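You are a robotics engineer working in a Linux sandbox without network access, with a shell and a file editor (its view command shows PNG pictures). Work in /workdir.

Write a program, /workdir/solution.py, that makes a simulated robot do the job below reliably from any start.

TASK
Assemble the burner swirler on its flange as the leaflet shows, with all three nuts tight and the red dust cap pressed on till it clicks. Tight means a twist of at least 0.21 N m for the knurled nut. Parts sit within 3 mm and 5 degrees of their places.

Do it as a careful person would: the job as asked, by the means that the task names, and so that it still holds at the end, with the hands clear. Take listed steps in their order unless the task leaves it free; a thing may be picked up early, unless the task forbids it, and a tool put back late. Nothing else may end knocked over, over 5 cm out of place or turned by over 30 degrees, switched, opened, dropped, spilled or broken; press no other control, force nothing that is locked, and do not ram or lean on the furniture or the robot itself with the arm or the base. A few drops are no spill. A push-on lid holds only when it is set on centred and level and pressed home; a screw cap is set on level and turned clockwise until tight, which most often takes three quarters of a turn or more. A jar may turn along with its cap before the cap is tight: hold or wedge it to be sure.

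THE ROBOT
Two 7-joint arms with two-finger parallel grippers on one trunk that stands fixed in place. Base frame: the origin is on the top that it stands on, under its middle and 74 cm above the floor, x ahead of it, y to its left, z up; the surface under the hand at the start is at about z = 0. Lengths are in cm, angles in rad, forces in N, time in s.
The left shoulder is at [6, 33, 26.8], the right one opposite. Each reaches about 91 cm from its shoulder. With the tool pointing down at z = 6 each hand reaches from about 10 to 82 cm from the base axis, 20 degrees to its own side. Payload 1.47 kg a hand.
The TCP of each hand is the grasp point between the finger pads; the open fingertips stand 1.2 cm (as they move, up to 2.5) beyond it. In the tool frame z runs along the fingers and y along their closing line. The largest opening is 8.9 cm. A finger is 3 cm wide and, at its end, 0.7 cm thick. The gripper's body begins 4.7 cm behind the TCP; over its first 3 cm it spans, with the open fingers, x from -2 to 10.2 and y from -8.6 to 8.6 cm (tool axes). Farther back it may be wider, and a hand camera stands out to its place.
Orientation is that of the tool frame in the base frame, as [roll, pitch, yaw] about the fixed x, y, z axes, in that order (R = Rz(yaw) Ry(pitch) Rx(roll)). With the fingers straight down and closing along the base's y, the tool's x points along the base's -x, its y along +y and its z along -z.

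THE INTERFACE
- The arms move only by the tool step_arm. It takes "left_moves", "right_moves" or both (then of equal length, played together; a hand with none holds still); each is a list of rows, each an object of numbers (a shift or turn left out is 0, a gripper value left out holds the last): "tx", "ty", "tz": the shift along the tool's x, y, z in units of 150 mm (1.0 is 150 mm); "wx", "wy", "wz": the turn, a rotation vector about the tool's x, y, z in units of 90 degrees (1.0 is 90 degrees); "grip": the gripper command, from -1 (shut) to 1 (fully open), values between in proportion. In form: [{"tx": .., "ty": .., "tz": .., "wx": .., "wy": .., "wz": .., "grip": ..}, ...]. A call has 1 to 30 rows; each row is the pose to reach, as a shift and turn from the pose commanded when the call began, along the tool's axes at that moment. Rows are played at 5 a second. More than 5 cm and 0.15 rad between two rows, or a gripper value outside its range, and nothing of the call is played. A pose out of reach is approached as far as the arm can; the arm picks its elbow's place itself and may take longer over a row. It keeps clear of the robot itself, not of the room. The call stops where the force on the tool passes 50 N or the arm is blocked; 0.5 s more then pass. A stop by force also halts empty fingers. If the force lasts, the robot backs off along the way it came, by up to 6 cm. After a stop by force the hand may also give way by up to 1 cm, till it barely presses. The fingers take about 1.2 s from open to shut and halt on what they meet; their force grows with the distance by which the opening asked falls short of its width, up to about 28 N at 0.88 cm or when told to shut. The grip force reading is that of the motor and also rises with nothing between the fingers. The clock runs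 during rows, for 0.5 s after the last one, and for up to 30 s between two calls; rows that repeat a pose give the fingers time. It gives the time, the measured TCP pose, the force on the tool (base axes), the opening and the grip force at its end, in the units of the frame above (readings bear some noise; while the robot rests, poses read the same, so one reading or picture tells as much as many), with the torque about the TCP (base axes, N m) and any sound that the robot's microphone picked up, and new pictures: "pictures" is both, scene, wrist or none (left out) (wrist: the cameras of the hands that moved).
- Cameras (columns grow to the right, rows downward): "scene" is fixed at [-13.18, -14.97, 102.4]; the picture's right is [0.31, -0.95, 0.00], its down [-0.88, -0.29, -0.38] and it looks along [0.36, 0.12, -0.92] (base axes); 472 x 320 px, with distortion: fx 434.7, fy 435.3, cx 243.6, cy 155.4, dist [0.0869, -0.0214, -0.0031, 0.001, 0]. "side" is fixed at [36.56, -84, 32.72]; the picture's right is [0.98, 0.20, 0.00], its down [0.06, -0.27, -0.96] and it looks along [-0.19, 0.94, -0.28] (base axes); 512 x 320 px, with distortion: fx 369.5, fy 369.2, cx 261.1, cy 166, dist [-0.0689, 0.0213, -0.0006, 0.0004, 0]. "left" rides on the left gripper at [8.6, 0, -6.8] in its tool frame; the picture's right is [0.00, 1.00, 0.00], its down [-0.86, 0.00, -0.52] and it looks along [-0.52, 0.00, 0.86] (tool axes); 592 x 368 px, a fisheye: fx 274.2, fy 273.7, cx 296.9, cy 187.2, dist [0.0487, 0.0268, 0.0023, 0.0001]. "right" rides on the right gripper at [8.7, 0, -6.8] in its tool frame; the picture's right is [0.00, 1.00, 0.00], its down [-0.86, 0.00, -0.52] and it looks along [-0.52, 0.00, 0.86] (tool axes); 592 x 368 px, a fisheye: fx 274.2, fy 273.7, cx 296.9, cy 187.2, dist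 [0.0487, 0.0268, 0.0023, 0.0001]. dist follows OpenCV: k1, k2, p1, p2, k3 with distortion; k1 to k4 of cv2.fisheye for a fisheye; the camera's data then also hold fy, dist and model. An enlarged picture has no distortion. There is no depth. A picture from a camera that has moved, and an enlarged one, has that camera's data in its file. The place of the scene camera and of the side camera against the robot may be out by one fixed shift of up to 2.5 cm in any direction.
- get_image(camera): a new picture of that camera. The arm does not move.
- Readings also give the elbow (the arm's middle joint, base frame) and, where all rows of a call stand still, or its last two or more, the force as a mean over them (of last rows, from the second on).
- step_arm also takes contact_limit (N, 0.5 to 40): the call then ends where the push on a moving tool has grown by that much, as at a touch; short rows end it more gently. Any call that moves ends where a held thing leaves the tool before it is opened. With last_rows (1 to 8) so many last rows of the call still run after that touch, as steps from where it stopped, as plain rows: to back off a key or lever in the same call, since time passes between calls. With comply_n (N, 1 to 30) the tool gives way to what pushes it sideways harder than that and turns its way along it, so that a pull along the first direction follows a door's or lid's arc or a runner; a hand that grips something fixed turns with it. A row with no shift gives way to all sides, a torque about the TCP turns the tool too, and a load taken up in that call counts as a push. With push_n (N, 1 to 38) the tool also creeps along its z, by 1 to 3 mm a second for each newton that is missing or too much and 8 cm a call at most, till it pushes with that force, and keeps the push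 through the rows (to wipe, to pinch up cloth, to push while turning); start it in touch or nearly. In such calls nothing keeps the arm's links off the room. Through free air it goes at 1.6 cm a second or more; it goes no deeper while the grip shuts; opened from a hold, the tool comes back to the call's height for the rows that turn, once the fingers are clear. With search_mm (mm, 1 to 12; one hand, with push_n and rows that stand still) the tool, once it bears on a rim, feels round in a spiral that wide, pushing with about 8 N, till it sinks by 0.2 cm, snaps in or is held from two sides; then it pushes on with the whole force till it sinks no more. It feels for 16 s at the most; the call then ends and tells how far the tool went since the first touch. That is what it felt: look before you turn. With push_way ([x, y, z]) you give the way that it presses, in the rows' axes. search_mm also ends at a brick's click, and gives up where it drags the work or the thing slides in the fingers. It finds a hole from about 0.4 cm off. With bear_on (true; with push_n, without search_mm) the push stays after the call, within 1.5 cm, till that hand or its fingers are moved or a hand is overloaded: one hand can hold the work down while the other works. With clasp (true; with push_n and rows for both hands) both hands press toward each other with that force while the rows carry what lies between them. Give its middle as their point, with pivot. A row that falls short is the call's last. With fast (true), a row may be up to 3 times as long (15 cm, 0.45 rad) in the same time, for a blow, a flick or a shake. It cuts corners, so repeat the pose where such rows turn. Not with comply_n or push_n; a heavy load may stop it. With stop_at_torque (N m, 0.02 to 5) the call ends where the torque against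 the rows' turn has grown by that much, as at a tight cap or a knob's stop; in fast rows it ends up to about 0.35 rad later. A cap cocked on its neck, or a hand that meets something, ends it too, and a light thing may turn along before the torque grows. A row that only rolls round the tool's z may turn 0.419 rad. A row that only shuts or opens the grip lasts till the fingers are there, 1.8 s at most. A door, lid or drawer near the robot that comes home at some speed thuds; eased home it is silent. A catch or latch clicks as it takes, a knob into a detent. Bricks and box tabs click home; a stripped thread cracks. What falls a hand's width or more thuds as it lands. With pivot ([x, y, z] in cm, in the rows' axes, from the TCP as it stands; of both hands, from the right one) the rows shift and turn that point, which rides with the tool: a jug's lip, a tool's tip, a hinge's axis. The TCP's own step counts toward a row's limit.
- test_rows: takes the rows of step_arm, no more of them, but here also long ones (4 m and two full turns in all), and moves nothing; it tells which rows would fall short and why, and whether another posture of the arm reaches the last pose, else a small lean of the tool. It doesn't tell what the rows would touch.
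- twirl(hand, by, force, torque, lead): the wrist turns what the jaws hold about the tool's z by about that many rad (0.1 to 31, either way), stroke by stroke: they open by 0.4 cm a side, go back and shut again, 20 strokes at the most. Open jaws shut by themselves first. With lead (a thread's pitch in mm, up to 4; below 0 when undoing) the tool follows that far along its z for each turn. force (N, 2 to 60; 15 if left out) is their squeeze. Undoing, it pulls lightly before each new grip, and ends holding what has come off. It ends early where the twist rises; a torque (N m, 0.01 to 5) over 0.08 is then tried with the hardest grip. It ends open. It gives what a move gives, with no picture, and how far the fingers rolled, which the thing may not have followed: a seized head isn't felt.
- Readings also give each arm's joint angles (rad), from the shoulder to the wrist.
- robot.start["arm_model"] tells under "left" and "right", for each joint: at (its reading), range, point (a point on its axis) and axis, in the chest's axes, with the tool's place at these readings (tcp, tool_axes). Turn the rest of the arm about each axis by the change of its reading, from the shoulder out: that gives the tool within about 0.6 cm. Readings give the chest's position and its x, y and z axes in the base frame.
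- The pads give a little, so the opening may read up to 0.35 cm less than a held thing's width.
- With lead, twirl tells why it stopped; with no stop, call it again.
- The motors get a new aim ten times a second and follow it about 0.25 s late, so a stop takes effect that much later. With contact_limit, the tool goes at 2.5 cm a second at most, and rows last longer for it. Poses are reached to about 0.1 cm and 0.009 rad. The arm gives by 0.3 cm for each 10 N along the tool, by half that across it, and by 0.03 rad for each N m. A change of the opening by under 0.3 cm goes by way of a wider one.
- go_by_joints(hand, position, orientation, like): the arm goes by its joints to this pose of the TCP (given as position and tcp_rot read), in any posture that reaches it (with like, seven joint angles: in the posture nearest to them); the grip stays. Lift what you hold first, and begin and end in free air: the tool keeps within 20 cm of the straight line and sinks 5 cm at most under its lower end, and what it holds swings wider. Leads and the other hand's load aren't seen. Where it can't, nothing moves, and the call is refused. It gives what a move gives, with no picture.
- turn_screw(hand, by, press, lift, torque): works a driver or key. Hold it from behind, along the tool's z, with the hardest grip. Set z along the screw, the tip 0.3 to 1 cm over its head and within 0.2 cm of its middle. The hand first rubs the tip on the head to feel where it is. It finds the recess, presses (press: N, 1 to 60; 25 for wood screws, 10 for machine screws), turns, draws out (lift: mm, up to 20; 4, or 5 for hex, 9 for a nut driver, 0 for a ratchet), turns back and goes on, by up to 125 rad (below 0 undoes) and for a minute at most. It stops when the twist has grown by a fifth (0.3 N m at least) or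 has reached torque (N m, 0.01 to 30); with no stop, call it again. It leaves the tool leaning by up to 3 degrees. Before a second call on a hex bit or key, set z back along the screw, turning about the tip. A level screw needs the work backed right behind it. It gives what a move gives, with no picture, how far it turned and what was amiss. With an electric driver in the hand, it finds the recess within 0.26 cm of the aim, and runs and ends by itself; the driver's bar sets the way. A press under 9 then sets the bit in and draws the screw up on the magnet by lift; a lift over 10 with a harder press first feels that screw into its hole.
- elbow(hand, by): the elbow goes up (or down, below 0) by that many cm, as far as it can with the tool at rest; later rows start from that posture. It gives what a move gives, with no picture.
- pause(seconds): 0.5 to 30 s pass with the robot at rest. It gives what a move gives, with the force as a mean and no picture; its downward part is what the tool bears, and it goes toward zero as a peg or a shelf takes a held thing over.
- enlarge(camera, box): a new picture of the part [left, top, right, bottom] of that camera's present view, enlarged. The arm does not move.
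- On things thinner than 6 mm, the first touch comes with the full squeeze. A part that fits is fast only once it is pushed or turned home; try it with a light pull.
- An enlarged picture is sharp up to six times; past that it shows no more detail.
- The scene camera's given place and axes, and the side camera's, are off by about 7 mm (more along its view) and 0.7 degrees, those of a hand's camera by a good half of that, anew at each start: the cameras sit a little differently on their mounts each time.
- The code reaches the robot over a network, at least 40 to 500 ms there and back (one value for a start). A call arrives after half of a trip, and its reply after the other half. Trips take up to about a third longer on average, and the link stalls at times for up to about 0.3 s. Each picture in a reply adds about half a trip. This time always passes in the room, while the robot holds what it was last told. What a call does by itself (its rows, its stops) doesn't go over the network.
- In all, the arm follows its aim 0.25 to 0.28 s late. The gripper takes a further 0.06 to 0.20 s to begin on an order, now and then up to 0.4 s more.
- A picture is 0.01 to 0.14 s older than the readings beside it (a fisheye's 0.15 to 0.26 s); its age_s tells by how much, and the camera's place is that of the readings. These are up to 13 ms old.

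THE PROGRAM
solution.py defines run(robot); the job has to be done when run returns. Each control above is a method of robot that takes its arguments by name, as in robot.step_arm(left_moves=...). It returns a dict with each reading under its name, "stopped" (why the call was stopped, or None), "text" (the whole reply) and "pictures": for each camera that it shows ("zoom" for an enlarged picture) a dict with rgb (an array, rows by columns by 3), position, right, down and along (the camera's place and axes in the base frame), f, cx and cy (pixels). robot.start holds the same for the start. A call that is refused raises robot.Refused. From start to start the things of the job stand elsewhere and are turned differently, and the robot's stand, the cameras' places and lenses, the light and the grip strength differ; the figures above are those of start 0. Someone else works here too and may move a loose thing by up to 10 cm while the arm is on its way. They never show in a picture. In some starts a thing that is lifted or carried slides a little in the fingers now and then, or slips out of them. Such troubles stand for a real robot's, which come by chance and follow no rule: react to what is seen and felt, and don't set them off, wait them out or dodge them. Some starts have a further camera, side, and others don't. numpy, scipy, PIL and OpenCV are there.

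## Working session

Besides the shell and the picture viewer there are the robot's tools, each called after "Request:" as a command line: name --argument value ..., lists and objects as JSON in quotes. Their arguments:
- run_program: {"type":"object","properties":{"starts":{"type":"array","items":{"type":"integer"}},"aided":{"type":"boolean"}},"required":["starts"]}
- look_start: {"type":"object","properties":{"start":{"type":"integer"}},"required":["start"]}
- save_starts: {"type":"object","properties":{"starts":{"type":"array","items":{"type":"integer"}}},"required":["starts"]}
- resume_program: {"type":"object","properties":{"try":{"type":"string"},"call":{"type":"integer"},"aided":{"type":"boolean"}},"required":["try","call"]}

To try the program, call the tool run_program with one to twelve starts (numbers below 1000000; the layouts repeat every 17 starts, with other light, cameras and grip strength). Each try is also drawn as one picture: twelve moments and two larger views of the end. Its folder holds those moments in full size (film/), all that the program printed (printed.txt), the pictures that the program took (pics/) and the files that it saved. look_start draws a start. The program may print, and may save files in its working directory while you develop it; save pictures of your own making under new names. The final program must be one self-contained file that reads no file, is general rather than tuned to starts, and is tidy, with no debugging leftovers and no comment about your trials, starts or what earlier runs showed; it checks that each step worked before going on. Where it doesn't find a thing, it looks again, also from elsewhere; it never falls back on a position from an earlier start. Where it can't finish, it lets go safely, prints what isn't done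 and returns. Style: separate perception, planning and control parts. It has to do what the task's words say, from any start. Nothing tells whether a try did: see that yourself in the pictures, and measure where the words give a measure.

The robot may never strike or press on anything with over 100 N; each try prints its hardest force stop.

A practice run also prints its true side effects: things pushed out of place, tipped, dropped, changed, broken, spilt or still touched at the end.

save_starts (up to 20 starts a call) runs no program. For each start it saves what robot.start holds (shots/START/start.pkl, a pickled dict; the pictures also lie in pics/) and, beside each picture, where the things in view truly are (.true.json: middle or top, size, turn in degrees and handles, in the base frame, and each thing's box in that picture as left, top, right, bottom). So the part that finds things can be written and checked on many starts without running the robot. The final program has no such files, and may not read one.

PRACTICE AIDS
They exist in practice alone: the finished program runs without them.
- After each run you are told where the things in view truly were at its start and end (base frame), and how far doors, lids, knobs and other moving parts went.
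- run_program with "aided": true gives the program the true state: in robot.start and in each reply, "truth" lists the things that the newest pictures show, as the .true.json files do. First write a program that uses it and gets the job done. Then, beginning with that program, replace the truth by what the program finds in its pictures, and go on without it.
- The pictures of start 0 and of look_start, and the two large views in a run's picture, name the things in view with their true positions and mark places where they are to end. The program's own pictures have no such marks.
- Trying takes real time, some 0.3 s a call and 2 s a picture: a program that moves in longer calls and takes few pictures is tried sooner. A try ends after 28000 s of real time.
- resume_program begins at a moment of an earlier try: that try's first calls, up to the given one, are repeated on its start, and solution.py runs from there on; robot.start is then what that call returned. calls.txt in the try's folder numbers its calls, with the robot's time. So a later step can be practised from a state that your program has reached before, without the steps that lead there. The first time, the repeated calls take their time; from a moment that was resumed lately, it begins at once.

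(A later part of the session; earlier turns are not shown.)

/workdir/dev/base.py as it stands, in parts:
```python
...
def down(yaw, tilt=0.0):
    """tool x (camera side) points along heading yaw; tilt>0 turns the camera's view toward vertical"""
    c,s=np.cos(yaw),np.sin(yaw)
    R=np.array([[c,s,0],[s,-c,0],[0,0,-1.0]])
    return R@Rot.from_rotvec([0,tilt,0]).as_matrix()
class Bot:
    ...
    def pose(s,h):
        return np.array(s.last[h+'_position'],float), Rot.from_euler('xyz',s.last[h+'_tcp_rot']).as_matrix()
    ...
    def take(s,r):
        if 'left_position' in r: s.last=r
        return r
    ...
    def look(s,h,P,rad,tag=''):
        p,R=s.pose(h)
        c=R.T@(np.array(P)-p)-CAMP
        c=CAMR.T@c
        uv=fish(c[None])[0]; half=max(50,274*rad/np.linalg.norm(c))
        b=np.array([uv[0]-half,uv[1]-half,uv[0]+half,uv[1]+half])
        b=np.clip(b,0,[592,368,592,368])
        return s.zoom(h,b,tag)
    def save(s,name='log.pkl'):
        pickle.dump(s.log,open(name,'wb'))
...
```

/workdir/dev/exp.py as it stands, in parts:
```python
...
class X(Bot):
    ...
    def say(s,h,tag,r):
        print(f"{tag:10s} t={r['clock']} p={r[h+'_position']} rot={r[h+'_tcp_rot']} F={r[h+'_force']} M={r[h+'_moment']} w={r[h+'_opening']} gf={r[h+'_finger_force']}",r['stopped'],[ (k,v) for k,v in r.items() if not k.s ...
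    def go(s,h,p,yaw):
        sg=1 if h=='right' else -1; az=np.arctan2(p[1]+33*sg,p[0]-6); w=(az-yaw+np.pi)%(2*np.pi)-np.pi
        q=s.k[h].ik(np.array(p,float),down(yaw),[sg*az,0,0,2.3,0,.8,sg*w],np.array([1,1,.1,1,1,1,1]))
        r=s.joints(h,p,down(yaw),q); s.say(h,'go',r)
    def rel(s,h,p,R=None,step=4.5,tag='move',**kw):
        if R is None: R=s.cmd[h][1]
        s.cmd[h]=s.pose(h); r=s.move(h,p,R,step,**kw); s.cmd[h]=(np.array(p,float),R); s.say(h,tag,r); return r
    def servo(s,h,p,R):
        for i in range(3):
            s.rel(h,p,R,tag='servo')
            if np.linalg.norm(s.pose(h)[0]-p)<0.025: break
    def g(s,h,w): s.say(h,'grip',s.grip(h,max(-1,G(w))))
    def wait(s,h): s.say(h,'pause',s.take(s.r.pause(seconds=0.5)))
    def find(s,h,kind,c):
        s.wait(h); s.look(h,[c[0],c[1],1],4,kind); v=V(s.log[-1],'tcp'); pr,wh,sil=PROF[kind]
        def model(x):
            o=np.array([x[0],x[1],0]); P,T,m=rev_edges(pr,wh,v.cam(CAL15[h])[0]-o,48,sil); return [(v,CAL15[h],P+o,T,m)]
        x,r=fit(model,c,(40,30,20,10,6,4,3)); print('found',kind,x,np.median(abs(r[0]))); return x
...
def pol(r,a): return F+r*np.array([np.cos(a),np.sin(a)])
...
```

```bash
cd /workdir; head -60 runs/009_start15/printed.txt | cut -c1-400; tail -12 runs/009_start15/calls.txt | cut -c1-200; ls runs/009_start15 runs/009_start15/film; cat layouts.txt | head -60
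```

```text
twirl      t=471.4 p=[33.22, 8.51, 8.76] rot=[-3.131, -0.005, 0.918] F=[-0.1, 0.0, -0.1] M=[-0.02, 0.01, 0.02] w=4.21 gf=0.1 the twist at the wrist rose to the torque asked for [('fingers rolled', 13.666), ('strokes', 7)]
-0.169, 0.74, 0.19]
right_elbow: [16.14, -24.0, 53.62]
chest position: [-0.01, -0.01, 26.8]
chest axes: [[1.0, 0.0, 0.0], [0.0, 1.0, 0.0], [0.0, 0.0, 1.0]]
fingers rolled: 13.666
strokes: 7
stopped: the twist at the wrist rose to the torque asked for
pause      t=472.6 p=[33.21, 8.51, 8.76] rot=[-3.131, -0.005, 0.918] F=[-0.7, 0.0, -0.2] M=[-0.01, 0.03, -0.01] w=4.21 gf=0.0 None []
move       t=474.2 p=[33.04, 8.51, 16.09] rot=[-3.131, -0.007, 0.918] F=[0.2, 0.1, 0.0] M=[0.01, -0.02, 0.01] w=4.21 gf=0.1 None []
go         t=475.8 p=[47.6, -12.0, 11.95] rot=[3.141, 0.002, 0.002] F=[-0.3, 0.3, 0.4] M=[-0.01, 0.0, -0.02] w=4.21 gf=0.1 None []
pause      t=477.0 p=[47.63, -11.91, 12.05] rot=[3.141, 0.002, 0.0] F=[-1.1, -0.6, 1.4] M=[0.03, -0.02, 0.0] w=4.21 gf=0.1 None []
found nut [ 47.544 -11.591] 1.45397899952919
grip       t=479.0 p=[47.63, -11.91, 12.05] rot=[3.141, 0.002, 0.0] F=[1.1, 1.1, 0.4] M=[-0.01, 0.01, -0.02] w=4.33 gf=0.1 None []
go         t=479.9 p=[47.54, -11.58, 12.05] rot=[3.141, 0.002, 0.0] F=[-0.3, 0.4, 0.4] M=[0.0, -0.03, -0.02] w=4.33 gf=0.1 None []
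servo      t=481.2 p=[47.66, -11.71, 2.96] rot=[3.141, 0.004, 0.0] F=[0.1, -0.2, 0.6] M=[-0.01, 0.01, 0.03] w=4.33 gf=0.1 None []
servo      t=482.2 p=[47.54, -11.58, 2.95] rot=[3.14, -0.007, 0.0] F=[-0.2, 0.9, 0.2] M=[0.0, 0.01, 0.0] w=4.33 gf=0.1 None []
servo      t=483.1 p=[47.52, -11.57, 2.81] rot=[3.141, 0.002, 0.0] F=[-0.3, -0.3, 0.2] M=[0.0, 0.01, -0.01] w=4.33 gf=0.0 None []
grip       t=485.1 p=[47.54, -11.58, 2.83] rot=[3.141, 0.002, 0.0] F=[0.5, -0.3, -0.7] M=[0.02, 0.02, 0.02] w=2.78 gf=21.8 None []
move       t=486.5 p=[47.29, -11.58, 15.93] rot=[3.14, 0.003, 0.0] F=[-0.5, 0.1, -0.3] M=[0.03, -0.02, -0.02] w=2.78 gf=21.8 None []
go         t=489.9 p=[29.53, 21.85, 18.04] rot=[3.138, 0.002, 2.967] F=[-0.2, -0.2, -1.4] M=[0.0, 0.0, -0.01] w=2.78 gf=21.9 None []
servo      t=491.9 p=[29.52, 21.86, 10.54] rot=[-3.141, -0.005, 2.965] F=[-0.1, 0.4, -1.2] M=[-0.01, 0.01, -0.01] w=2.78 gf=21.5 None []
servo      t=492.8 p=[29.53, 21.95, 10.74] rot=[3.141, 0.004, 2.965] F=[-0.5, -0.5, -0.5] M=[-0.01, -0.01, 0.0] w=2.78 gf=22.1 None []
servo      t=493.9 p=[29.47, 21.9, 10.68] rot=[-3.14, -0.005, 2.974] F=[0.0, 0.6, -1.6] M=[0.0, -0.02, -0.05] w=2.78 gf=22.4 None []
pause      t=495.1 p=[29.47, 21.9, 10.67] rot=[-3.14, -0.005, 2.974] F=[-1.0, -0.1, 0.3] M=[-0.02, -0.01, -0.01] w=2.78 gf=21.8 None []
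   want z 8.920112804829657
insert     t=497.7 p=[29.49, 21.85, 9.23] rot=[3.141, 0.004, 2.965] F=[0.0, 0.8, 0.5] M=[0.06, -0.02, -0.01] w=2.78 gf=21.8 stopped in row 7 (right hand): the force on the tool changed by as much as was asked; the commanded pose now lies on the row's line, as far along as the tool got []
pause      t=498.9 p=[29.49, 21.84, 9.23] rot=[3.14, 0.004, 2.965] F=[0.6, 3.3, -0.4] M=[0.01, 0.01, -0.04] w=2.78 gf=22.4 None []
turn       t=501.2 p=[29.44, 21.85, 9.16] rot=[3.141, -0.002, -0.321] F=[0.7, 4.6, -3.4] M=[0.14, -0.02, 0.02] w=2.78 gf=21.8 None []
grip       t=503.6 p=[29.44, 21.85, 9.25] rot=[3.141, -0.002, -0.316] F=[-0.1, 0.1, -0.2] M=[-0.01, 0.0, 0.03] w=3.47 gf=0.1 None []
back       t=505.9 p=[29.47, 21.71, 9.26] rot=[3.142, 0.007, 2.969] F=[-0.3, 0.2, 0.0] M=[0.0, 0.01, 0.0] w=3.47 gf=0.1 None []
grip       t=507.2 p=[29.44, 21.82, 9.3] rot=[3.138, 0.007, 2.966] F=[0.0, 1.6, 1.3] M=[0.03, 0.01, 0.01] w=2.79 gf=22.6 None []
turn       t=509.6 p=[29.47, 21.83, 9.21] rot=[3.142, -0.002, -0.312] F=[0.7, 1.5, 0.1] M=[0.0, 0.03, -0.05] w=2.79 gf=22.0 None []
grip       t=510.7 p=[29.47, 21.81, 9.19] rot=[3.14, -0.002, -0.31] F=[-0.3, 0.0, -0.8] M=[-0.02, 0.01, 0.01] w=3.46 gf=0.1 None []
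back       t=513.0 p=[29.33, 21.74, 9.19] rot=[-3.136, 0.009, 2.97] F=[-0.3, -0.1, -0.3] M=[-0.01, -0.02, 0.02] w=3.46 gf=0.1 None []
grip       t=514.4 p=[29.35, 21.86, 9.19] rot=[-3.138, 0.0, 2.967] F=[1.4, 2.7, 0.4] M=[0.07, -0.02, -0.02] w=2.75 gf=21.6 None []
turn       t=516.7 p=[29.54, 21.79, 9.14] rot=[-3.14, -0.007, -0.312] F=[4.3, 4.8, 0.0] M=[-0.07, 0.03, 0.03] w=2.75 gf=21.8 None []
grip       t=518.5 p=[29.54, 21.79, 9.13] rot=[3.142, -0.005, -0.311] F=[0.0, 0.1, -0.5] M=[-0.03, -0.01, 0.0] w=3.47 gf=0.1 None []
back       t=520.8 p=[29.4, 21.76, 9.09] rot=[-3.138, 0.003, 2.971] F=[-0.3, -0.1, -0.1] M=[0.04, 0.01, -0.01] w=3.47 gf=0.2 None []
grip       t=522.1 p=[29.4, 21.84, 9.13] rot=[-3.14, 0.003, 2.967] F=[0.3, 3.1, 0.0] M=[0.06, 0.02, 0.01] w=2.79 gf=22.2 None []
turn       t=524.5 p=[29.5, 21.81, 9.05] rot=[-3.14, -0.004, -0.312] F=[1.3, 3.8, 0.0] M=[-0.05, 0.0, -0.03] w=2.79 gf=21.7 None []
grip       t=526.1 p=[29.48, 21.72, 9.06] rot=[-3.14, -0.004, -0.312] F=[-0.6, 0.4, -0.5] M=[0.03, 0.01, 0.02] w=3.49 gf=0.1 None []
back       t=528.5 p=[29.37, 21.74, 9.06] rot=[-3.14, 0.005, 2.965] F=[-0.3, -0.3, 0.0] M=[0.05, -0.03, 0.0] w=3.49 gf=0.1 None []
grip       t=529.8 p=[29.46, 21.84, 9.1] rot=[3.141, 0.005, 2.965] F=[0.8, 2.4, -0.2] M=[0.04, -0.03, -0.01] w=2.81 gf=22.6 None []
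turn       t=532.2 p=[29.44, 21.84, 9.02] rot=[3.141, 0.0, -0.319] F=[-0.7, 3.1, 0.1] M=[0.13, -0.04, 0.0] w=2.81 gf=21.9 None []
grip       t=533.5 p=[29.45, 21.72, 8.9] rot=[3.141, 0.0, -0.319] F=[-0.3, -0.1, 0.1] M=[0.01, -0.01, 0.01] w=3.53 gf=0.0 None []
back       t=535.8 p=[29.46, 21.79, 8.99] rot=[3.139, 0.002, 2.972] F=[0.5, -0.5, 0.5] M=[0.02, 0.04, -0.02] w=3.53 gf=0.1 None []
grip       t=537.2 p=[29.46, 21.82, 8.98] rot=[3.14, 0.0, 2.969] F=[0.4, 0.6, -0.2] M=[0.0, 0.01, 0.04] w=2.75 gf=22.3 None []
turn       t=539.7 p=[29.44, 21.83, 8.92] rot=[-3.14, 0.0, -0.312] F=[1.3, 2.7, -0.8] M=[0.1, -0.05, -0.01] w=2.75 gf=22.2 None []
grip       t=540.8 p=[29.45, 21.7, 8.9] rot=[-3.14, 0.0, -0.312] F=[0.4, -0.1, 0.5] M=[0.01, -0.01, -0.03] w=3.48 gf=0.1 None []
back       t=543.1 p=[29.42, 21.71, 8.86] rot=[3.142, 0.005, 2.976] F=[0.2, 0.5, -0.9] M=[-0.01, 0.0, 0.0] w=3.48 gf=0.1 None []
grip       t=544.5 p=[29.44, 21.82, 8.85] rot=[3.138, 0.005, 2.967] F=[-0.3, 3.8, 0.2] M=[0.04, 0.0, -0.04] w=2.79 gf=22.0 None []
turn       t=546.9 p=[29.44, 21.81, 8.79] rot=[-3.14, -0.002, -0.311] F=[1.1, 5.2, -0.6] M=[-0.1, 0.03, 0.04] w=2.79 gf=21.8 None []
grip       t=549.0 p=[29.44, 21.82, 8.79] rot=[-3.141, -0.002, -0.312] F=[-0.2, -0.1, -0.5] M=[-0.03, 0.03, 0.0] w=3.47 gf=0.1 None []
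back       t=551.3 p=[29.37, 21.73, 8.88] rot=[3.142, 0.007, 2.972] F=[-0.3, -0.6, 0.1] M=[-0.05, -0.06, -0.03] w=3.47 gf=0.0 None []
grip       t=552.7 p=[29.41, 21.81, 8.88] rot=[3.138, 0.005, 2.969] F=[1.5, 2.6, 0.2] M=[0.05, -0.03, 0.0] w=2.8 gf=21.9 None []
turn       t=555.0 p=[29.5, 21.81, 8.81] rot=[-3.14, -0.004, -0.318] F=[1.8, 3.8, -0.9] M=[-0.06, 0.06, 0.01] w=2.8 gf=22.0 None []
grip       t=557.1 p=[29.51, 21.81, 8.81] rot=[3.141, -0.004, -0.32] F=[0.4, 0.4, -0.4] M=[0.0, -0.02, 0.02] w=3.47 gf=0.0 None []
back       t=559.4 p=[29.43, 21.73, 8.83] rot=[-3.14, 0.004, 2.976] F=[-1.2, 0.0, 1.3] M=[-0.01, 0.03, 0.01] w=3.47 gf=0.1 None []
grip       t=560.8 p=[29.45, 21.83, 8.85] rot=[3.142, 0.005, 2.976] F=[-0.4, 2.7, 0.7] M=[0.07, -0.05, 0.02] w=2.77 gf=21.8 None []
300 583.1 s step_arm
301 584.4 s step_arm
302 586.3 s step_arm
303 587.5 s pause
304 587.7 s enlarge
305 588.9 s step_arm
306 590.1 s pause
307 591.2 s step_arm
308 592.4 s pause
309 593.5 s step_arm
310 594.7 s pause
311 596.4 s step_arm
runs/009_start15:
calls.txt
film
film.png
log.pkl
pics
printed.txt
solution.py

runs/009_start15/film:
00_256s.png
01_269s.png
02_284s.png
03_300s.png
04_335s.png
05_401s.png
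06_471s.png
07_498s.png
08_524s.png
09_553s.png
10_583s.png
11_596s.png
4.12.0 2.3.5
== 0 [36.52, 14.15, 33.0] [3.142, 0.0, -3.142] [42.46, -18.43, 26.13] [3.141, 0.0, 3.141] [0.0, -0.01, 26.8] [6.0, 33.0, 0.0] [6.0, -33.0, 0.0] {'scene': ((320, 472, 3), 434.7, 'radial', [np.float64(-13.18), np.float64(-14.97), np.float64(102.4)])} [('left', 274.2, (368, 592, 3), 'fisheye'), ('right', 274.2, (368, 592, 3), 'fisheye')]
    burner flange [18.9, 6.2, 3.5] [18.8, 18.8, 7.0] 82.0 0 []
    copper seal ring [1.7, 23.7, 0.5] [5.6, 5.6, 0.9] -18.0 0 []
    fuel nozzle [15.9, 49.0, 1.6] [2.0, 2.0, 3.2] -150.0 0 []
    hub cone [30.0, 27.7, 1.6] [3.4, 3.4, 3.2] -17.0 0 []
    knurled nut [1.6, -18.8, 0.8] [2.8, 2.8, 1.6] 71.0 0 []
    knurled nut [15.0, -31.4, 0.8] [2.8, 2.8, 1.6] 96.0 0 []
    outlet cover [23.0, -16.9, 2.0] [16.5, 16.4, 4.0] -88.0 0 []
    swirl vane [17.1, 23.1, 3.2] [3.2, 0.5, 4.0] 0.0 0 []
    swirl vane [17.1, 26.7, 3.2] [3.2, 0.5, 4.0] 0.0 0 []
    swirl vane [17.1, 30.3, 3.2] [3.2, 0.5, 4.0] 0.0 0 []
    swirl vane [17.1, 33.9, 3.2] [3.2, 0.5, 4.0] 0.0 0 []
    swirl vane [22.5, 21.3, 3.2] [3.2, 0.5, 4.0] 0.0 0 []
    swirl vane [22.5, 24.9, 3.2] [3.2, 0.5, 4.0] 0.0 0 []
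    swirl vane [22.5, 28.5, 3.2] [3.2, 0.5, 4.0] 0.0 0 []
    swirl vane [22.5, 32.1, 3.2] [3.2, 0.5, 4.0] 0.0 0 []
    swirl vane [22.5, 35.7, 3.2] [3.2, 0.5, 4.0] 0.0 0 []
== 1 [43.6, 40.31, 26.51] [3.142, 0.0, 3.141] [38.89, -4.53, 30.03] [3.141, 0.0, -3.141] [-0.02, -0.01, 26.8] [6.0, 33.0, 0.0] [6.0, -33.0, 0.0] {'scene': ((320, 472, 3), 419.2, 'radial', [np.float64(68.0), np.float64(32.4), np.float64(142.08)])} [('left', 274.2, (368, 592, 3), 'fisheye'), ('right', 274.2, (368, 592, 3), 'fisheye')]
    burner flange [36.1, 14.5, 3.5] [18.8, 18.8, 7.0] -133.0 0 []
    copper seal ring [67.9, 55.8, 0.5] [5.6, 5.6, 0.9] 32.0 0 []
    fuel nozzle [43.2, 25.9, 1.6] [2.0, 2.0, 3.2] -67.0 0 []
    hub cone [49.0, 48.4, 1.6] [3.4, 3.4, 3.2] 81.0 0 []
    knurled nut [5.7, -9.9, 0.8] [2.8, 2.8, 1.6] 157.0 0 []
    knurled nut [17.0, 22.4, 0.8] [2.8, 2.8, 1.6] -113.0 0 []
    outlet cover [22.4, -1.3, 2.0] [16.5, 16.4, 4.0] 138.0 0 []
    swirl vane [49.7, 31.1, 3.2] [3.2, 0.5, 4.0] -36.0 0 []
    swirl vane [51.8, 34.0, 3.2] [3.2, 0.5, 4.0] -36.0 0 []
    swirl vane [53.0, 26.5, 3.2] [3.2, 0.5, 4.0] -36.0 0 []
    swirl vane [54.0, 36.9, 3.2] [3.2, 0.5, 4.0] -36.0 0 []
    swirl vane [55.1, 29.4, 3.2] [3.2, 0.5, 4.0] -36.0 0 []
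    swirl vane [56.1, 39.8, 3.2] [3.2, 0.5, 4.0] -36.0 0 []
    swirl vane [57.3, 32.3, 3.2] [3.2, 0.5, 4.0] -36.0 0 []
    swirl vane [59.4, 35.2, 3.2] [3.2, 0.5, 4.0] -36.0 0 []
    swirl vane [61.5, 38.1, 3.2] [3.2, 0.5, 4.0] -36.0 0 []
== 2 [6.86, 73.05, 30.25] [3.141, 0.0, 3.141] [45.6, 7.97, 24.76] [-3.142, 0.0, 3.14] [0.0, -0.01, 26.79] [6.0, 33.0, 0.0] [6.0, -33.0, 0.0] {'scene': ((320, 472, 3), 187.9, 'radial', [np.float64(-9.0), np.float64(2.88), np.float64(75.66)])} [('left', 274.2, (368, 592, 3), 'fisheye'), ('right', 274.2, (368, 592, 3), 'fisheye')]
    burner flange [31.0, 19.7, 3.5] [18.8, 18.8, 7.0] 177.0 0 []
    copper seal ring [31.0, 62.3, 0.5] [5.6, 5.6, 0.9] -150.0 0 []
    fuel nozzle [20.6, 77.4, 1.6] [2.0, 2.0, 3.2] 156.0 0 []
    hub cone [4.7, 45.3, 1.6] [3.4, 3.4, 3.2] 145.0 0 []
    knurled nut [9.8, 24.9, 0.8] [2.8, 2.8, 1.6] -155.0 0 []
    knurled nut [41.3, 4.3, 0.8] [2.8, 2.8, 1.6] 57.0 0 []
    outlet cover [22.5, -1.5, 2.0] [16.5, 16.4, 4.0] -12.0 0 []
    swirl vane [21.1, 45.7, 3.2] [3.2, 0.5, 4.0] 17.0 0 []
    swirl vane [22.2, 42.2, 3.2] [3.2, 0.5, 4.0] 17.0 0 []
    swirl vane [23.2, 38.8, 3.2] [3.2, 0.5, 4.0] 17.0 0 []
    swirl vane [24.3, 35.4, 3.2] [3.2, 0.5, 4.0] 17.0 0 []
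    swirl vane [25.8, 49.0, 3.2] [3.2, 0.5, 4.0] 17.0 0 []
    swirl vane [26.8, 45.5, 3.2] [3.2, 0.5, 4.0] 17.0 0 []
    swirl vane [27.9, 42.1, 3.2] [3.2, 0.5, 4.0] 17.0 0 []
    swirl vane [28.9, 38.6, 3.2] [3.2, 0.5, 4.0] 17.0 0 []
    swirl vane [30.0, 35.2, 3.2] [3.2, 0.5, 4.0] 17.0 0 []
== 3 [34.43, 30.91, 34.67] [-3.141, 0.0, -3.142] [46.1, -3.91, 35.23] [-3.141, 0.0, -3.141] [-0.0, 0.01, 26.8] [6.0, 33.0, 0.0] [6.0, -33.0, 0.0] {'scene': ((320, 472, 3), 193.6, 'radial', [np.float64(-8.14), np.float64(2.05), np.float64(76.12)])} [('left', 274.2, (368, 592, 3), 'fisheye'), ('right', 274.2, (368, 592, 3), 'fisheye')]
    burner flange [30.4, 15.8, 3.5] [18.8, 18.8, 7.0] -82.0 0 []
    copper seal ring [14.1, 47.5, 0.5] [5.6, 5.6, 0.9] 52.0 0 []
    fuel nozzle [16.7, 28.9, 1.6] [2.0, 2.0, 3.2] -170.0 0 []
    hub cone [37.3, 59.5, 1.6] [3.4, 3.4, 3.2] -9.0 0 []
    knurled nut [31.4, 1.5, 0.8] [2.8, 2.8, 1.6] -165.0 0 []
    knurled nut [50.0, -31.8, 0.8] [2.8, 2.8, 1.6] -119.0 0 []
    outlet cover [43.5, -9.9, 2.0] [16.5, 16.4, 4.0] 178.0 0 []
```

```bash
cd /workdir; cat > solution.py <<'EOF'
import sys; sys.path.insert(0,'/workdir/dev')
from exp import *
def run(robot):
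    b=X(robot)
    try:
        h='right'
        S=pol(8,FY+np.pi/2+2*np.pi/3)
        b.g(h,0)
        for tq in (0.2,0.3,0.3,0.4):
            rows=[dict(wz=0.04*(k+1)/(np.pi/2)) for k in range(20)]
            r=b.take(robot.step_arm(right_moves=rows,stop_at_torque=tq)); b.say(h,'tight %.2f'%tq,r); print(r['text'][-300:].replace('\n',' | '))
            b.say(h,'pause',b.take(robot.pause(seconds=1))); print(b.last.get('right_mean force'))
            b.g(h,3.5); b.g(h,0)
        b.g(h,3.5)
        b.rel(h,[*S,16],b.pose(h)[1])
        b.go(h,[16.6,11.8,14],0)
        c=b.find(h,'nut',[16.6,11.8])
        b.go(h,[30,-29.3,12],0); b.wait(h); b.look(h,[35.4,-29.3,1],5,'cap')
        b.go(h,[35.4,-29.3,10],1.5); b.wait(h); b.look(h,[35.4,-29.3,1],5,'cap')
        b.go(h,[35.4,-29.3,10],-1.5); b.wait(h); b.look(h,[35.4,-29.3,1],5,'cap')
    finally: b.save()
EOF
```

```text
(no output)
```

Request:
resume_program --try "009_start15" --call 311

```text
start 15: the program ran to its end; ended at 653 s after 31 calls; force stops 0; side effects: none; picture: runs/010_start15/film.png
truly, at the start (base frame, cm): burner flange middle [35.2, 16.3, 3.5], turned -74.0 degrees; swirl vane middle [40.3, 47.0, 3.2], turned -16.0 degrees; swirl vane middle [39.3, 43.5, 3.2], turned -16.0 degrees; swirl vane middle [38.3, 40.1, 3.2], turned -16.0 degrees; swirl vane middle [37.4, 36.6, 3.2], turned -16.0 degrees; swirl vane middle [36.4, 33.1, 3.2], turned -16.0 degrees; swirl vane middle [34.6, 46.7, 3.2], turned -16.0 degrees; swirl vane middle [33.6, 43.3, 3.2], turned -16.0 degrees; swirl vane middle [32.7, 39.8, 3.2], turned -16.0 degrees; swirl vane middle [31.7, 36.3, 3.2], turned -16.0 degrees; hub cone middle [23.2, 52.8, 1.6], turned 40.0 degrees; fuel nozzle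 middle [40.4, 59.6, 1.6], turned 179.0 degrees; outlet cover middle [19.1, -7.4, 2.0], turned 97.0 degrees; copper seal ring middle [32.1, 59.2, 0.5], turned -84.0 degrees; knurled nut middle [16.6, 11.8, 0.8], turned -52.0 degrees; knurled nut middle [47.1, -20.3, 0.8], turned 122.0 degrees
truly, at the end (base frame, cm): burner flange middle [35.2, 16.2, 3.5], turned -74.0 degrees; swirl vane middle [38.3, 12.1, 3.0], turned -14.0 degrees; swirl vane middle [40.2, 15.0, 3.0], turned 26.0 degrees; swirl vane middle [39.8, 18.6, 3.0], turned -114.0 degrees; swirl vane middle [37.3, 21.0, 3.0], turned -73.0 degrees; swirl vane middle [33.7, 21.2, 3.0], turned -33.0 degrees; swirl vane middle [30.8, 19.1, 3.0], turned 7.0 degrees; swirl vane middle [30.0, 15.6, 3.0], turned 46.0 degrees; swirl vane middle [31.6, 12.5, 3.0], turned -93.0 degrees; swirl vane middle [34.9, 11.0, 3.0], turned -53.0 degrees; hub cone middle [35.1, 16.2, 2.6], turned -5.0 degrees; fuel nozzle middle [35.2, 16.2, 4.6], turned 145.0 degrees; outlet cover middle [34.3, 17.0, 6.9], turned 46.0 degrees; copper seal ring middle [32.1, 59.2, 0.5], turned -84.0 degrees; knurled nut middle [16.6, 11.8, 0.8], turned -52.0 degrees; knurled nut middle [33.2, 8.5, 6.4], turned 132.0 degrees
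0.73, 0.37]
grip       t=620.5 p=[29.44, 21.81, 8.81] rot=[3.138, 0.004, -0.511] F=[0.6, 0.8, -0.1] M=[0.01, 0.0, 0.0] w=3.45 gf=0.1 None []
grip       t=621.9 p=[29.43, 21.82, 8.82] rot=[3.14, 0.003, -0.51] F=[-1.4, -1.0, 0.8] M=[0.04, -0.03, 0.0] w=2.75 gf=21.7 None []
tight 0.40 t=628.2 p=[29.46, 21.82, 8.85] rot=[3.138, 0.002, -1.306] F=[0.2, 0.0, 0.1] M=[0.01, 0.03, 0.15] w=2.75 gf=21.9 None []
2.75 | right_finger_force: 21.9 | right_joint angles: [1.693, 0.686, -0.66, 1.641, 0.489, 0.986, 2.173] | right_elbow: [6.44, -11.04, 46.91] | right joints allow a turn about the tool's z of: [1.047, -6.109] | chest position: [-0.01, -0.01, 26.8] | chest axes: [[1.0, 0.0, 0.0], [0.0, 1.0, 0.0], [0.0, 0.0, 1.0]]
pause      t=629.9 p=[29.46, 21.82, 8.85] rot=[3.138, 0.002, -1.309] F=[-0.6, -0.2, 1.3] M=[-0.03, 0.12, 0.04] w=2.75 gf=21.6 None []
[-0.18, -0.12, 0.32]
grip       t=631.6 p=[29.46, 21.82, 8.84] rot=[3.138, 0.002, -1.318] F=[0.5, 0.8, -0.6] M=[-0.03, 0.0, 0.0] w=3.5 gf=0.2 None []
grip       t=632.9 p=[29.46, 21.82, 8.84] rot=[3.138, 0.002, -1.318] F=[0.6, 0.8, -0.2] M=[-0.01, 0.11, -0.03] w=2.78 gf=21.6 None []
grip       t=634.0 p=[29.46, 21.82, 8.84] rot=[3.138, 0.002, -1.318] F=[-1.1, -0.3, 0.2] M=[0.02, 0.01, 0.04] w=3.5 gf=0.1 None []
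move       t=635.2 p=[29.48, 21.83, 16.06] rot=[3.138, 0.002, -1.318] F=[-0.2, -0.9, -1.0] M=[-0.03, 0.0, 0.0] w=3.5 gf=0.0 None []
go         t=637.1 p=[16.6, 11.72, 14.05] rot=[-3.136, 0.0, 0.003] F=[0.9, -0.4, -0.2] M=[-0.03, 0.01, -0.03] w=3.5 gf=0.1 None []
pause      t=638.3 p=[16.64, 11.76, 14.04] rot=[-3.138, 0.0, 0.0] F=[-0.2, -0.1, 0.0] M=[-0.02, -0.03, 0.03] w=3.5 gf=0.1 None []
found nut [16.561 11.718] 1.202845007215267
go         t=641.1 p=[29.97, -29.34, 11.99] rot=[-3.136, 0.0, -0.002] F=[-0.5, -0.5, -0.1] M=[0.02, 0.0, -0.02] w=3.5 gf=0.1 None []
pause      t=642.4 p=[30.0, -29.27, 12.02] rot=[-3.141, 0.002, 0.0] F=[0.0, -0.3, -0.5] M=[-0.03, -0.03, -0.01] w=3.5 gf=0.0 None []
go         t=645.3 p=[35.38, -29.31, 10.01] rot=[-3.138, 0.002, 1.498] F=[0.6, -0.4, -0.1] M=[-0.02, 0.02, -0.01] w=3.5 gf=0.1 None []
pause      t=646.5 p=[35.37, -29.3, 10.01] rot=[-3.138, 0.002, 1.496] F=[-0.2, 0.0, -0.5] M=[-0.04, -0.02, 0.0] w=3.5 gf=0.1 None []
go         t=651.1 p=[35.4, -29.33, 9.98] rot=[-3.138, 0.002, -1.498] F=[0.1, 0.5, 0.3] M=[0.0, 0.05, -0.01] w=3.5 gf=0.1 None []
pause      t=652.4 p=[35.4, -29.32, 9.98] rot=[-3.138, 0.002, -1.496] F=[0.6, 0.6, -0.4] M=[-0.03, -0.01, -0.03] w=3.5 gf=0.0 None []
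```

```bash
cd /workdir; cut -c1-330 runs/010_start15/printed.txt | head -30; ls runs/010_start15/pics
```

```text
grip       t=595.2 p=[29.48, 21.82, 8.85] rot=[-3.14, 0.002, 1.122] F=[0.3, 0.3, 0.1] M=[-0.02, -0.02, 0.03] w=2.78 gf=21.8 None []
tight 0.20 t=596.4 p=[29.48, 21.82, 8.84] rot=[-3.14, 0.001, 1.084] F=[-0.1, -0.7, 0.4] M=[-0.01, 0.01, -0.1] w=2.78 gf=21.7 stopped in row 3 (right hand): the torque grew by the amount asked; the commanded pose is now the measured one []
 [11.66, -13.08, 48.18] | right joints allow a turn about the tool's z of: [3.491, -3.665] | chest position: [-0.01, -0.01, 26.8] | chest axes: [[1.0, 0.0, 0.0], [0.0, 1.0, 0.0], [0.0, 0.0, 1.0]] | stopped in row 3 (right hand): the torque grew by the amount asked; the commanded pose is now the measured one
pause      t=598.2 p=[29.48, 21.82, 8.84] rot=[-3.14, 0.002, 1.086] F=[-1.3, 1.1, -0.3] M=[-0.04, -0.02, 0.04] w=2.78 gf=21.8 None []
[0.06, -0.03, -0.02]
grip       t=599.5 p=[29.48, 21.82, 8.84] rot=[-3.14, 0.002, 1.086] F=[0.5, -0.7, 0.2] M=[0.01, -0.01, -0.03] w=3.48 gf=0.0 None []
grip       t=600.8 p=[29.48, 21.82, 8.84] rot=[3.142, 0.002, 1.086] F=[-0.5, 0.2, 0.6] M=[-0.02, -0.06, 0.02] w=2.75 gf=21.7 None []
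tight 0.30 t=607.6 p=[29.49, 21.84, 8.82] rot=[3.138, 0.004, 0.29] F=[-0.3, -2.6, -0.2] M=[-0.02, 0.05, 0.14] w=2.75 gf=21.6 None []
75 | right_finger_force: 21.6 | right_joint angles: [1.449, 0.606, -0.344, 1.649, 0.241, 0.934, 0.726] | right_elbow: [10.12, -12.56, 47.97] | right joints allow a turn about the tool's z of: [2.618, -4.363] | chest position: [-0.01, -0.01, 26.8] | chest axes: [[1.0, 0.0, 0.0], [0.0, 1.0, 0.0], [0.0, 0.0, 1.0]]
pause      t=609.3 p=[29.5, 21.83, 8.82] rot=[3.138, 0.003, 0.286] F=[-0.5, -4.2, 1.3] M=[-0.04, 0.02, 0.07] w=2.75 gf=22.0 None []
[0.08, -3.34, 0.67]
grip       t=610.4 p=[29.44, 21.86, 8.84] rot=[3.138, 0.003, 0.286] F=[0.7, -0.7, 0.1] M=[0.0, 0.0, 0.0] w=3.5 gf=0.1 None []
grip       t=611.8 p=[29.46, 21.81, 8.83] rot=[3.136, 0.005, 0.288] F=[0.3, -1.3, 0.6] M=[-0.11, 0.03, 0.03] w=2.76 gf=22.1 None []
tight 0.30 t=617.7 p=[29.43, 21.82, 8.82] rot=[3.138, 0.002, -0.508] F=[0.6, 0.7, -0.2] M=[-0.03, 0.04, 0.19] w=2.76 gf=21.8 None []
: 2.76 | right_finger_force: 21.8 | right_joint angles: [1.574, 0.639, -0.503, 1.648, 0.363, 0.953, 1.45] | right_elbow: [8.35, -11.6, 47.76] | right joints allow a turn about the tool's z of: [1.92, -5.236] | chest position: [-0.01, -0.01, 26.8] | chest axes: [[1.0, 0.0, 0.0], [0.0, 1.0, 0.0], [0.0, 0.0, 1.0]]
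pause      t=619.4 p=[29.44, 21.82, 8.82] rot=[3.138, 0.004, -0.511] F=[-0.9, -0.1, 0.5] M=[-0.12, -0.05, 0.13] w=2.76 gf=22.0 None []
[0.14, 0.73, 0.37]
grip       t=620.5 p=[29.44, 21.81, 8.81] rot=[3.138, 0.004, -0.511] F=[0.6, 0.8, -0.1] M=[0.01, 0.0, 0.0] w=3.45 gf=0.1 None []
grip       t=621.9 p=[29.43, 21.82, 8.82] rot=[3.14, 0.003, -0.51] F=[-1.4, -1.0, 0.8] M=[0.04, -0.03, 0.0] w=2.75 gf=21.7 None []
tight 0.40 t=628.2 p=[29.46, 21.82, 8.85] rot=[3.138, 0.002, -1.306] F=[0.2, 0.0, 0.1] M=[0.01, 0.03, 0.15] w=2.75 gf=21.9 None []
2.75 | right_finger_force: 21.9 | right_joint angles: [1.693, 0.686, -0.66, 1.641, 0.489, 0.986, 2.173] | right_elbow: [6.44, -11.04, 46.91] | right joints allow a turn about the tool's z of: [1.047, -6.109] | chest position: [-0.01, -0.01, 26.8] | chest axes: [[1.0, 0.0, 0.0], [0.0, 1.0, 0.0], [0.0, 0.0, 1.0]]
pause      t=629.9 p=[29.46, 21.82, 8.85] rot=[3.138, 0.002, -1.309] F=[-0.6, -0.2, 1.3] M=[-0.03, 0.12, 0.04] w=2.75 gf=21.6 None []
[-0.18, -0.12, 0.32]
grip       t=631.6 p=[29.46, 21.82, 8.84] rot=[3.138, 0.002, -1.318] F=[0.5, 0.8, -0.6] M=[-0.03, 0.0, 0.0] w=3.5 gf=0.2 None []
grip       t=632.9 p=[29.46, 21.82, 8.84] rot=[3.138, 0.002, -1.318] F=[0.6, 0.8, -0.2] M=[-0.01, 0.11, -0.03] w=2.78 gf=21.6 None []
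grip       t=634.0 p=[29.46, 21.82, 8.84] rot=[3.138, 0.002, -1.318] F=[-1.1, -0.3, 0.2] M=[0.02, 0.01, 0.04] w=3.5 gf=0.1 None []
move       t=635.2 p=[29.48, 21.83, 16.06] rot=[3.138, 0.002, -1.318] F=[-0.2, -0.9, -1.0] M=[-0.03, 0.0, 0.0] w=3.5 gf=0.0 None []
go         t=637.1 p=[16.6, 11.72, 14.05] rot=[-3.136, 0.0, 0.003] F=[0.9, -0.4, -0.2] M=[-0.03, 0.01, -0.03] w=3.5 gf=0.1 None []
pause      t=638.3 p=[16.64, 11.76, 14.04] rot=[-3.138, 0.0, 0.0] F=[-0.2, -0.1, 0.0] M=[-0.02, -0.03, 0.03] w=3.5 gf=0.1 None []
found nut [16.561 11.718] 1.202845007215267
383_zoom.json
383_zoom.png
386_zoom.json
386_zoom.png
390_zoom.json
390_zoom.png
393_zoom.json
393_zoom.png
```

View /workdir/runs/010_start15/film.png

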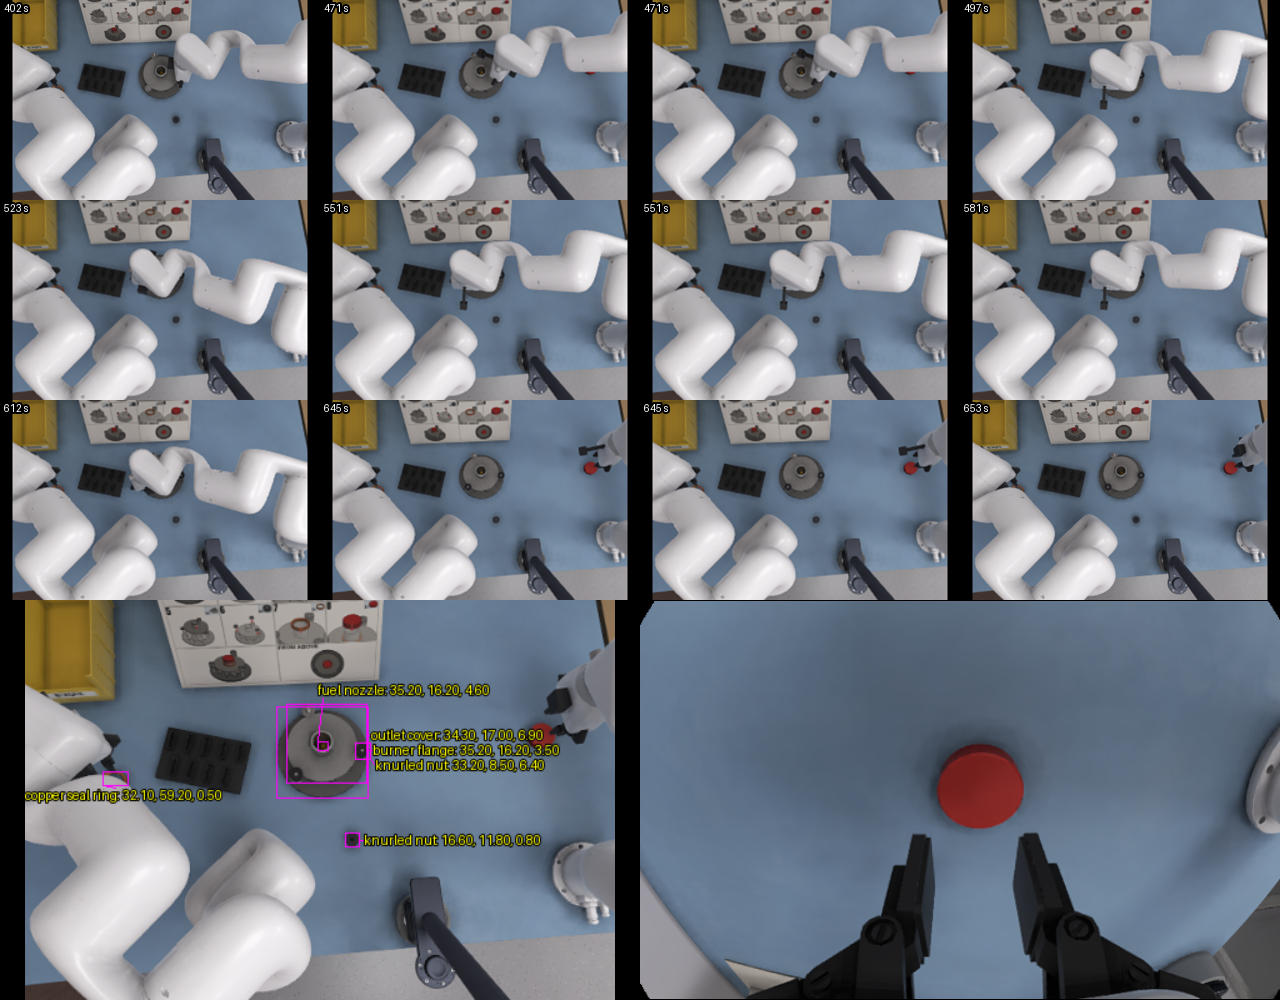

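```bash
cd /workdir; cat > solution.py <<'EOF'
import sys; sys.path.insert(0,'/workdir/dev')
from exp import *
def run(robot):
    b=X(robot)
    def nut():
        r=robot.get_image(camera='scene')
        return [(t.get('name'),t.get('middle',t.get('centre')),t.get('turn_deg',t.get('turn'))) for t in r['truth'] if 'nut' in str(t) or 'flange' in str(t)] if 0 else [t for t in r['truth'] if 'nut' in str(t) or 'flange' in str(t)]
    def ang():
        return [ [v for k,v in t.items() if 'turn' in k or 'yaw' in k] for t in nut()]
    try:
        h='right'
        S=np.array([33.2,8.5])
        b.go(h,[*S,16],1.5); b.g(h,4)
        print(nut())
        b.servo(h,np.array([*S,8.5]),down(1.5)); b.g(h,0)
        def roll(a,n=1):
            r=b.take(robot.step_arm(right_moves=[dict(wz=a*(k+1)/n/(np.pi/2)) for k in range(n)]))
            ms=[r[h+'_moment'][2]]+[b.take(robot.pause(seconds=0.5))[h+'_moment'][2] for k in range(2)]
            print('roll',a,'yaw',r[h+'_tcp_rot'][2],'Mz',ms,'F',b.last[h+'_mean force'],r[h+'_opening'],r[h+'_finger_force'],ang())
        for i in range(10): roll(0.04)
        for i in range(20): roll(-0.05)
        for i in range(25): roll(0.05)
        b.g(h,3.5)
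    finally: b.save()
EOF
```

```text
(no output)
```

Request:
resume_program --try "010_start15" --call 332 --aided true

```text
start 15: the program ran to its end; ended at 854 s after 228 calls; force stops 0; side effects: none; picture: runs/011_start15/film.png
truly, at the start (base frame, cm): burner flange middle [35.2, 16.3, 3.5], turned -74.0 degrees; swirl vane middle [40.3, 47.0, 3.2], turned -16.0 degrees; swirl vane middle [39.3, 43.5, 3.2], turned -16.0 degrees; swirl vane middle [38.3, 40.1, 3.2], turned -16.0 degrees; swirl vane middle [37.4, 36.6, 3.2], turned -16.0 degrees; swirl vane middle [36.4, 33.1, 3.2], turned -16.0 degrees; swirl vane middle [34.6, 46.7, 3.2], turned -16.0 degrees; swirl vane middle [33.6, 43.3, 3.2], turned -16.0 degrees; swirl vane middle [32.7, 39.8, 3.2], turned -16.0 degrees; swirl vane middle [31.7, 36.3, 3.2], turned -16.0 degrees; hub cone middle [23.2, 52.8, 1.6], turned 40.0 degrees; fuel nozzle middle [40.4, 59.6, 1.6], turned 179.0 degrees; outlet cover middle [19.1, -7.4, 2.0], turned 97.0 degrees; copper seal ring middle [32.1, 59.2, 0.5], turned -84.0 degrees; knurled nut middle [16.6, 11.8, 0.8], turned -52.0 degrees; knurled nut middle [47.1, -20.3, 0.8], turned 122.0 degrees
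truly, at the end (base frame, cm): burner flange middle [35.2, 16.2, 3.5], turned -74.0 degrees; swirl vane middle [38.3, 12.1, 3.0], turned -13.0 degrees; swirl vane middle [40.2, 15.0, 3.0], turned 26.0 degrees; swirl vane middle [39.8, 18.6, 3.0], turned -114.0 degrees; swirl vane middle [37.3, 21.0, 3.0], turned -73.0 degrees; swirl vane middle [33.8, 21.2, 3.0], turned -33.0 degrees; swirl vane middle [30.8, 19.1, 3.0], turned 7.0 degrees; swirl vane middle [30.0, 15.6, 3.0], turned 46.0 degrees; swirl vane middle [31.6, 12.5, 3.0], turned -93.0 degrees; swirl vane middle [34.9, 11.1, 3.0], turned -53.0 degrees; hub cone middle [35.2, 16.2, 2.6], turned -5.0 degrees; fuel nozzle middle [35.2, 16.2, 4.6], turned 146.0 degrees; outlet cover middle [34.3, 17.1, 6.9], turned 46.0 degrees; copper seal ring middle [32.1, 59.2, 0.5], turned -84.0 degrees; knurled nut middle [16.6, 11.8, 0.8], turned -52.0 degrees; knurled nut middle [33.2, 8.5, 6.4], turned 130.0 degrees
0.01, -0.02, -0.06] F [0.1, -0.3, 0.14] 2.76 21.9 [[-74.0], [-52.0], [168.0]]
roll 0.05 yaw 1.906 Mz [0.0, -0.01, 0.02] F [0.15, 0.0, 0.34] 2.76 21.6 [[-74.0], [-52.0], [165.0], [-178.0]]
roll 0.05 yaw 1.857 Mz [0.04, 0.01, 0.03] F [-0.01, -0.02, 0.29] 2.76 21.8 [[-74.0], [-52.0], [162.0], [-178.0]]
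roll 0.05 yaw 1.805 Mz [0.03, 0.01, 0.01] F [-0.82, -2.5, 1.12] 2.76 22.3 [[-74.0], [-52.0], [159.0], [-178.0]]
roll 0.05 yaw 1.757 Mz [0.03, 0.06, 0.03] F [-0.29, -0.14, -0.01] 2.76 22.7 [[-74.0], [-52.0], [156.0], [-178.0]]
roll 0.05 yaw 1.707 Mz [0.06, 0.05, 0.03] F [-2.68, -0.57, 0.47] 2.76 22.4 [[-74.0], [-52.0], [153.0], [-178.0]]
roll 0.05 yaw 1.66 Mz [0.04, 0.04, 0.03] F [-0.34, 0.01, -0.01] 2.76 21.7 [[-74.0], [-52.0], [151.0], [-178.0]]
roll 0.05 yaw 1.611 Mz [0.09, 0.03, -0.01] F [0.23, 0.06, 0.15] 2.76 21.9 [[-74.0], [-52.0], [148.0]]
roll 0.05 yaw 1.557 Mz [0.06, 0.04, 0.08] F [0.0, -0.22, 0.49] 2.76 22.0 [[-74.0], [-52.0], [145.0]]
roll 0.05 yaw 1.508 Mz [0.15, 0.06, 0.01] F [0.88, 2.83, -0.1] 2.76 22.0 [[-74.0], [-52.0], [142.0]]
roll 0.05 yaw 1.463 Mz [0.12, 0.03, 0.01] F [0.33, 0.16, 0.09] 2.74 21.5 [[-74.0], [-52.0], [140.0]]
roll 0.05 yaw 1.412 Mz [0.14, 0.09, 0.01] F [0.1, 0.23, 0.31] 2.75 21.2 [[-74.0], [-52.0], [138.0]]
roll 0.05 yaw 1.363 Mz [0.18, 0.07, 0.04] F [0.33, 0.09, 0.01] 2.75 22.4 [[-74.0], [-52.0], [136.0]]
roll 0.05 yaw 1.312 Mz [0.18, 0.09, 0.05] F [0.38, 0.01, 0.16] 2.75 22.3 [[-74.0], [-52.0], [135.0]]
roll 0.05 yaw 1.264 Mz [0.26, 0.13, 0.13] F [0.16, 0.36, 0.23] 2.75 22.2 [[-74.0], [-52.0], [133.0]]
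roll 0.05 yaw 1.211 Mz [0.2, 0.15, 0.04] F [0.15, -0.03, -0.13] 2.79 22.1 [[-74.0], [-52.0], [132.0]]
roll 0.05 yaw 1.168 Mz [0.23, 0.08, -0.01] F [-0.02, -0.34, -0.12] 2.79 22.2 [[-74.0], [-52.0], [132.0]]
roll 0.05 yaw 1.11 Mz [0.14, 0.04, 0.09] F [0.3, 0.31, -0.01] 2.79 21.8 [[-74.0], [-52.0], [131.0]]
roll 0.05 yaw 1.065 Mz [0.13, 0.0, 0.01] F [0.66, 2.47, 0.25] 2.79 21.9 [[-74.0], [-52.0], [131.0]]
roll 0.05 yaw 1.014 Mz [0.19, 0.03, 0.09] F [-0.22, 0.0, 0.18] 2.76 21.6 [[-74.0], [-52.0], [131.0]]
roll 0.05 yaw 0.967 Mz [0.22, 0.02, 0.07] F [0.27, 0.18, 0.44] 2.76 22.5 [[-74.0], [-52.0], [131.0]]
roll 0.05 yaw 0.915 Mz [0.25, 0.0, 0.12] F [0.68, -0.1, 0.06] 2.76 21.3 [[-74.0], [-52.0], [131.0]]
roll 0.05 yaw 0.864 Mz [0.12, 0.1, 0.17] F [-0.41, -0.37, -0.09] 2.76 22.0 [[-74.0], [-52.0], [130.0]]
grip       t=853.6 p=[33.26, 8.57, 8.51] rot=[-3.14, 0.005, 0.862] F=[0.7, -0.1, -0.5] M=[0.0, 0.01, 0.0] w=3.48 gf=0.0 None []
```

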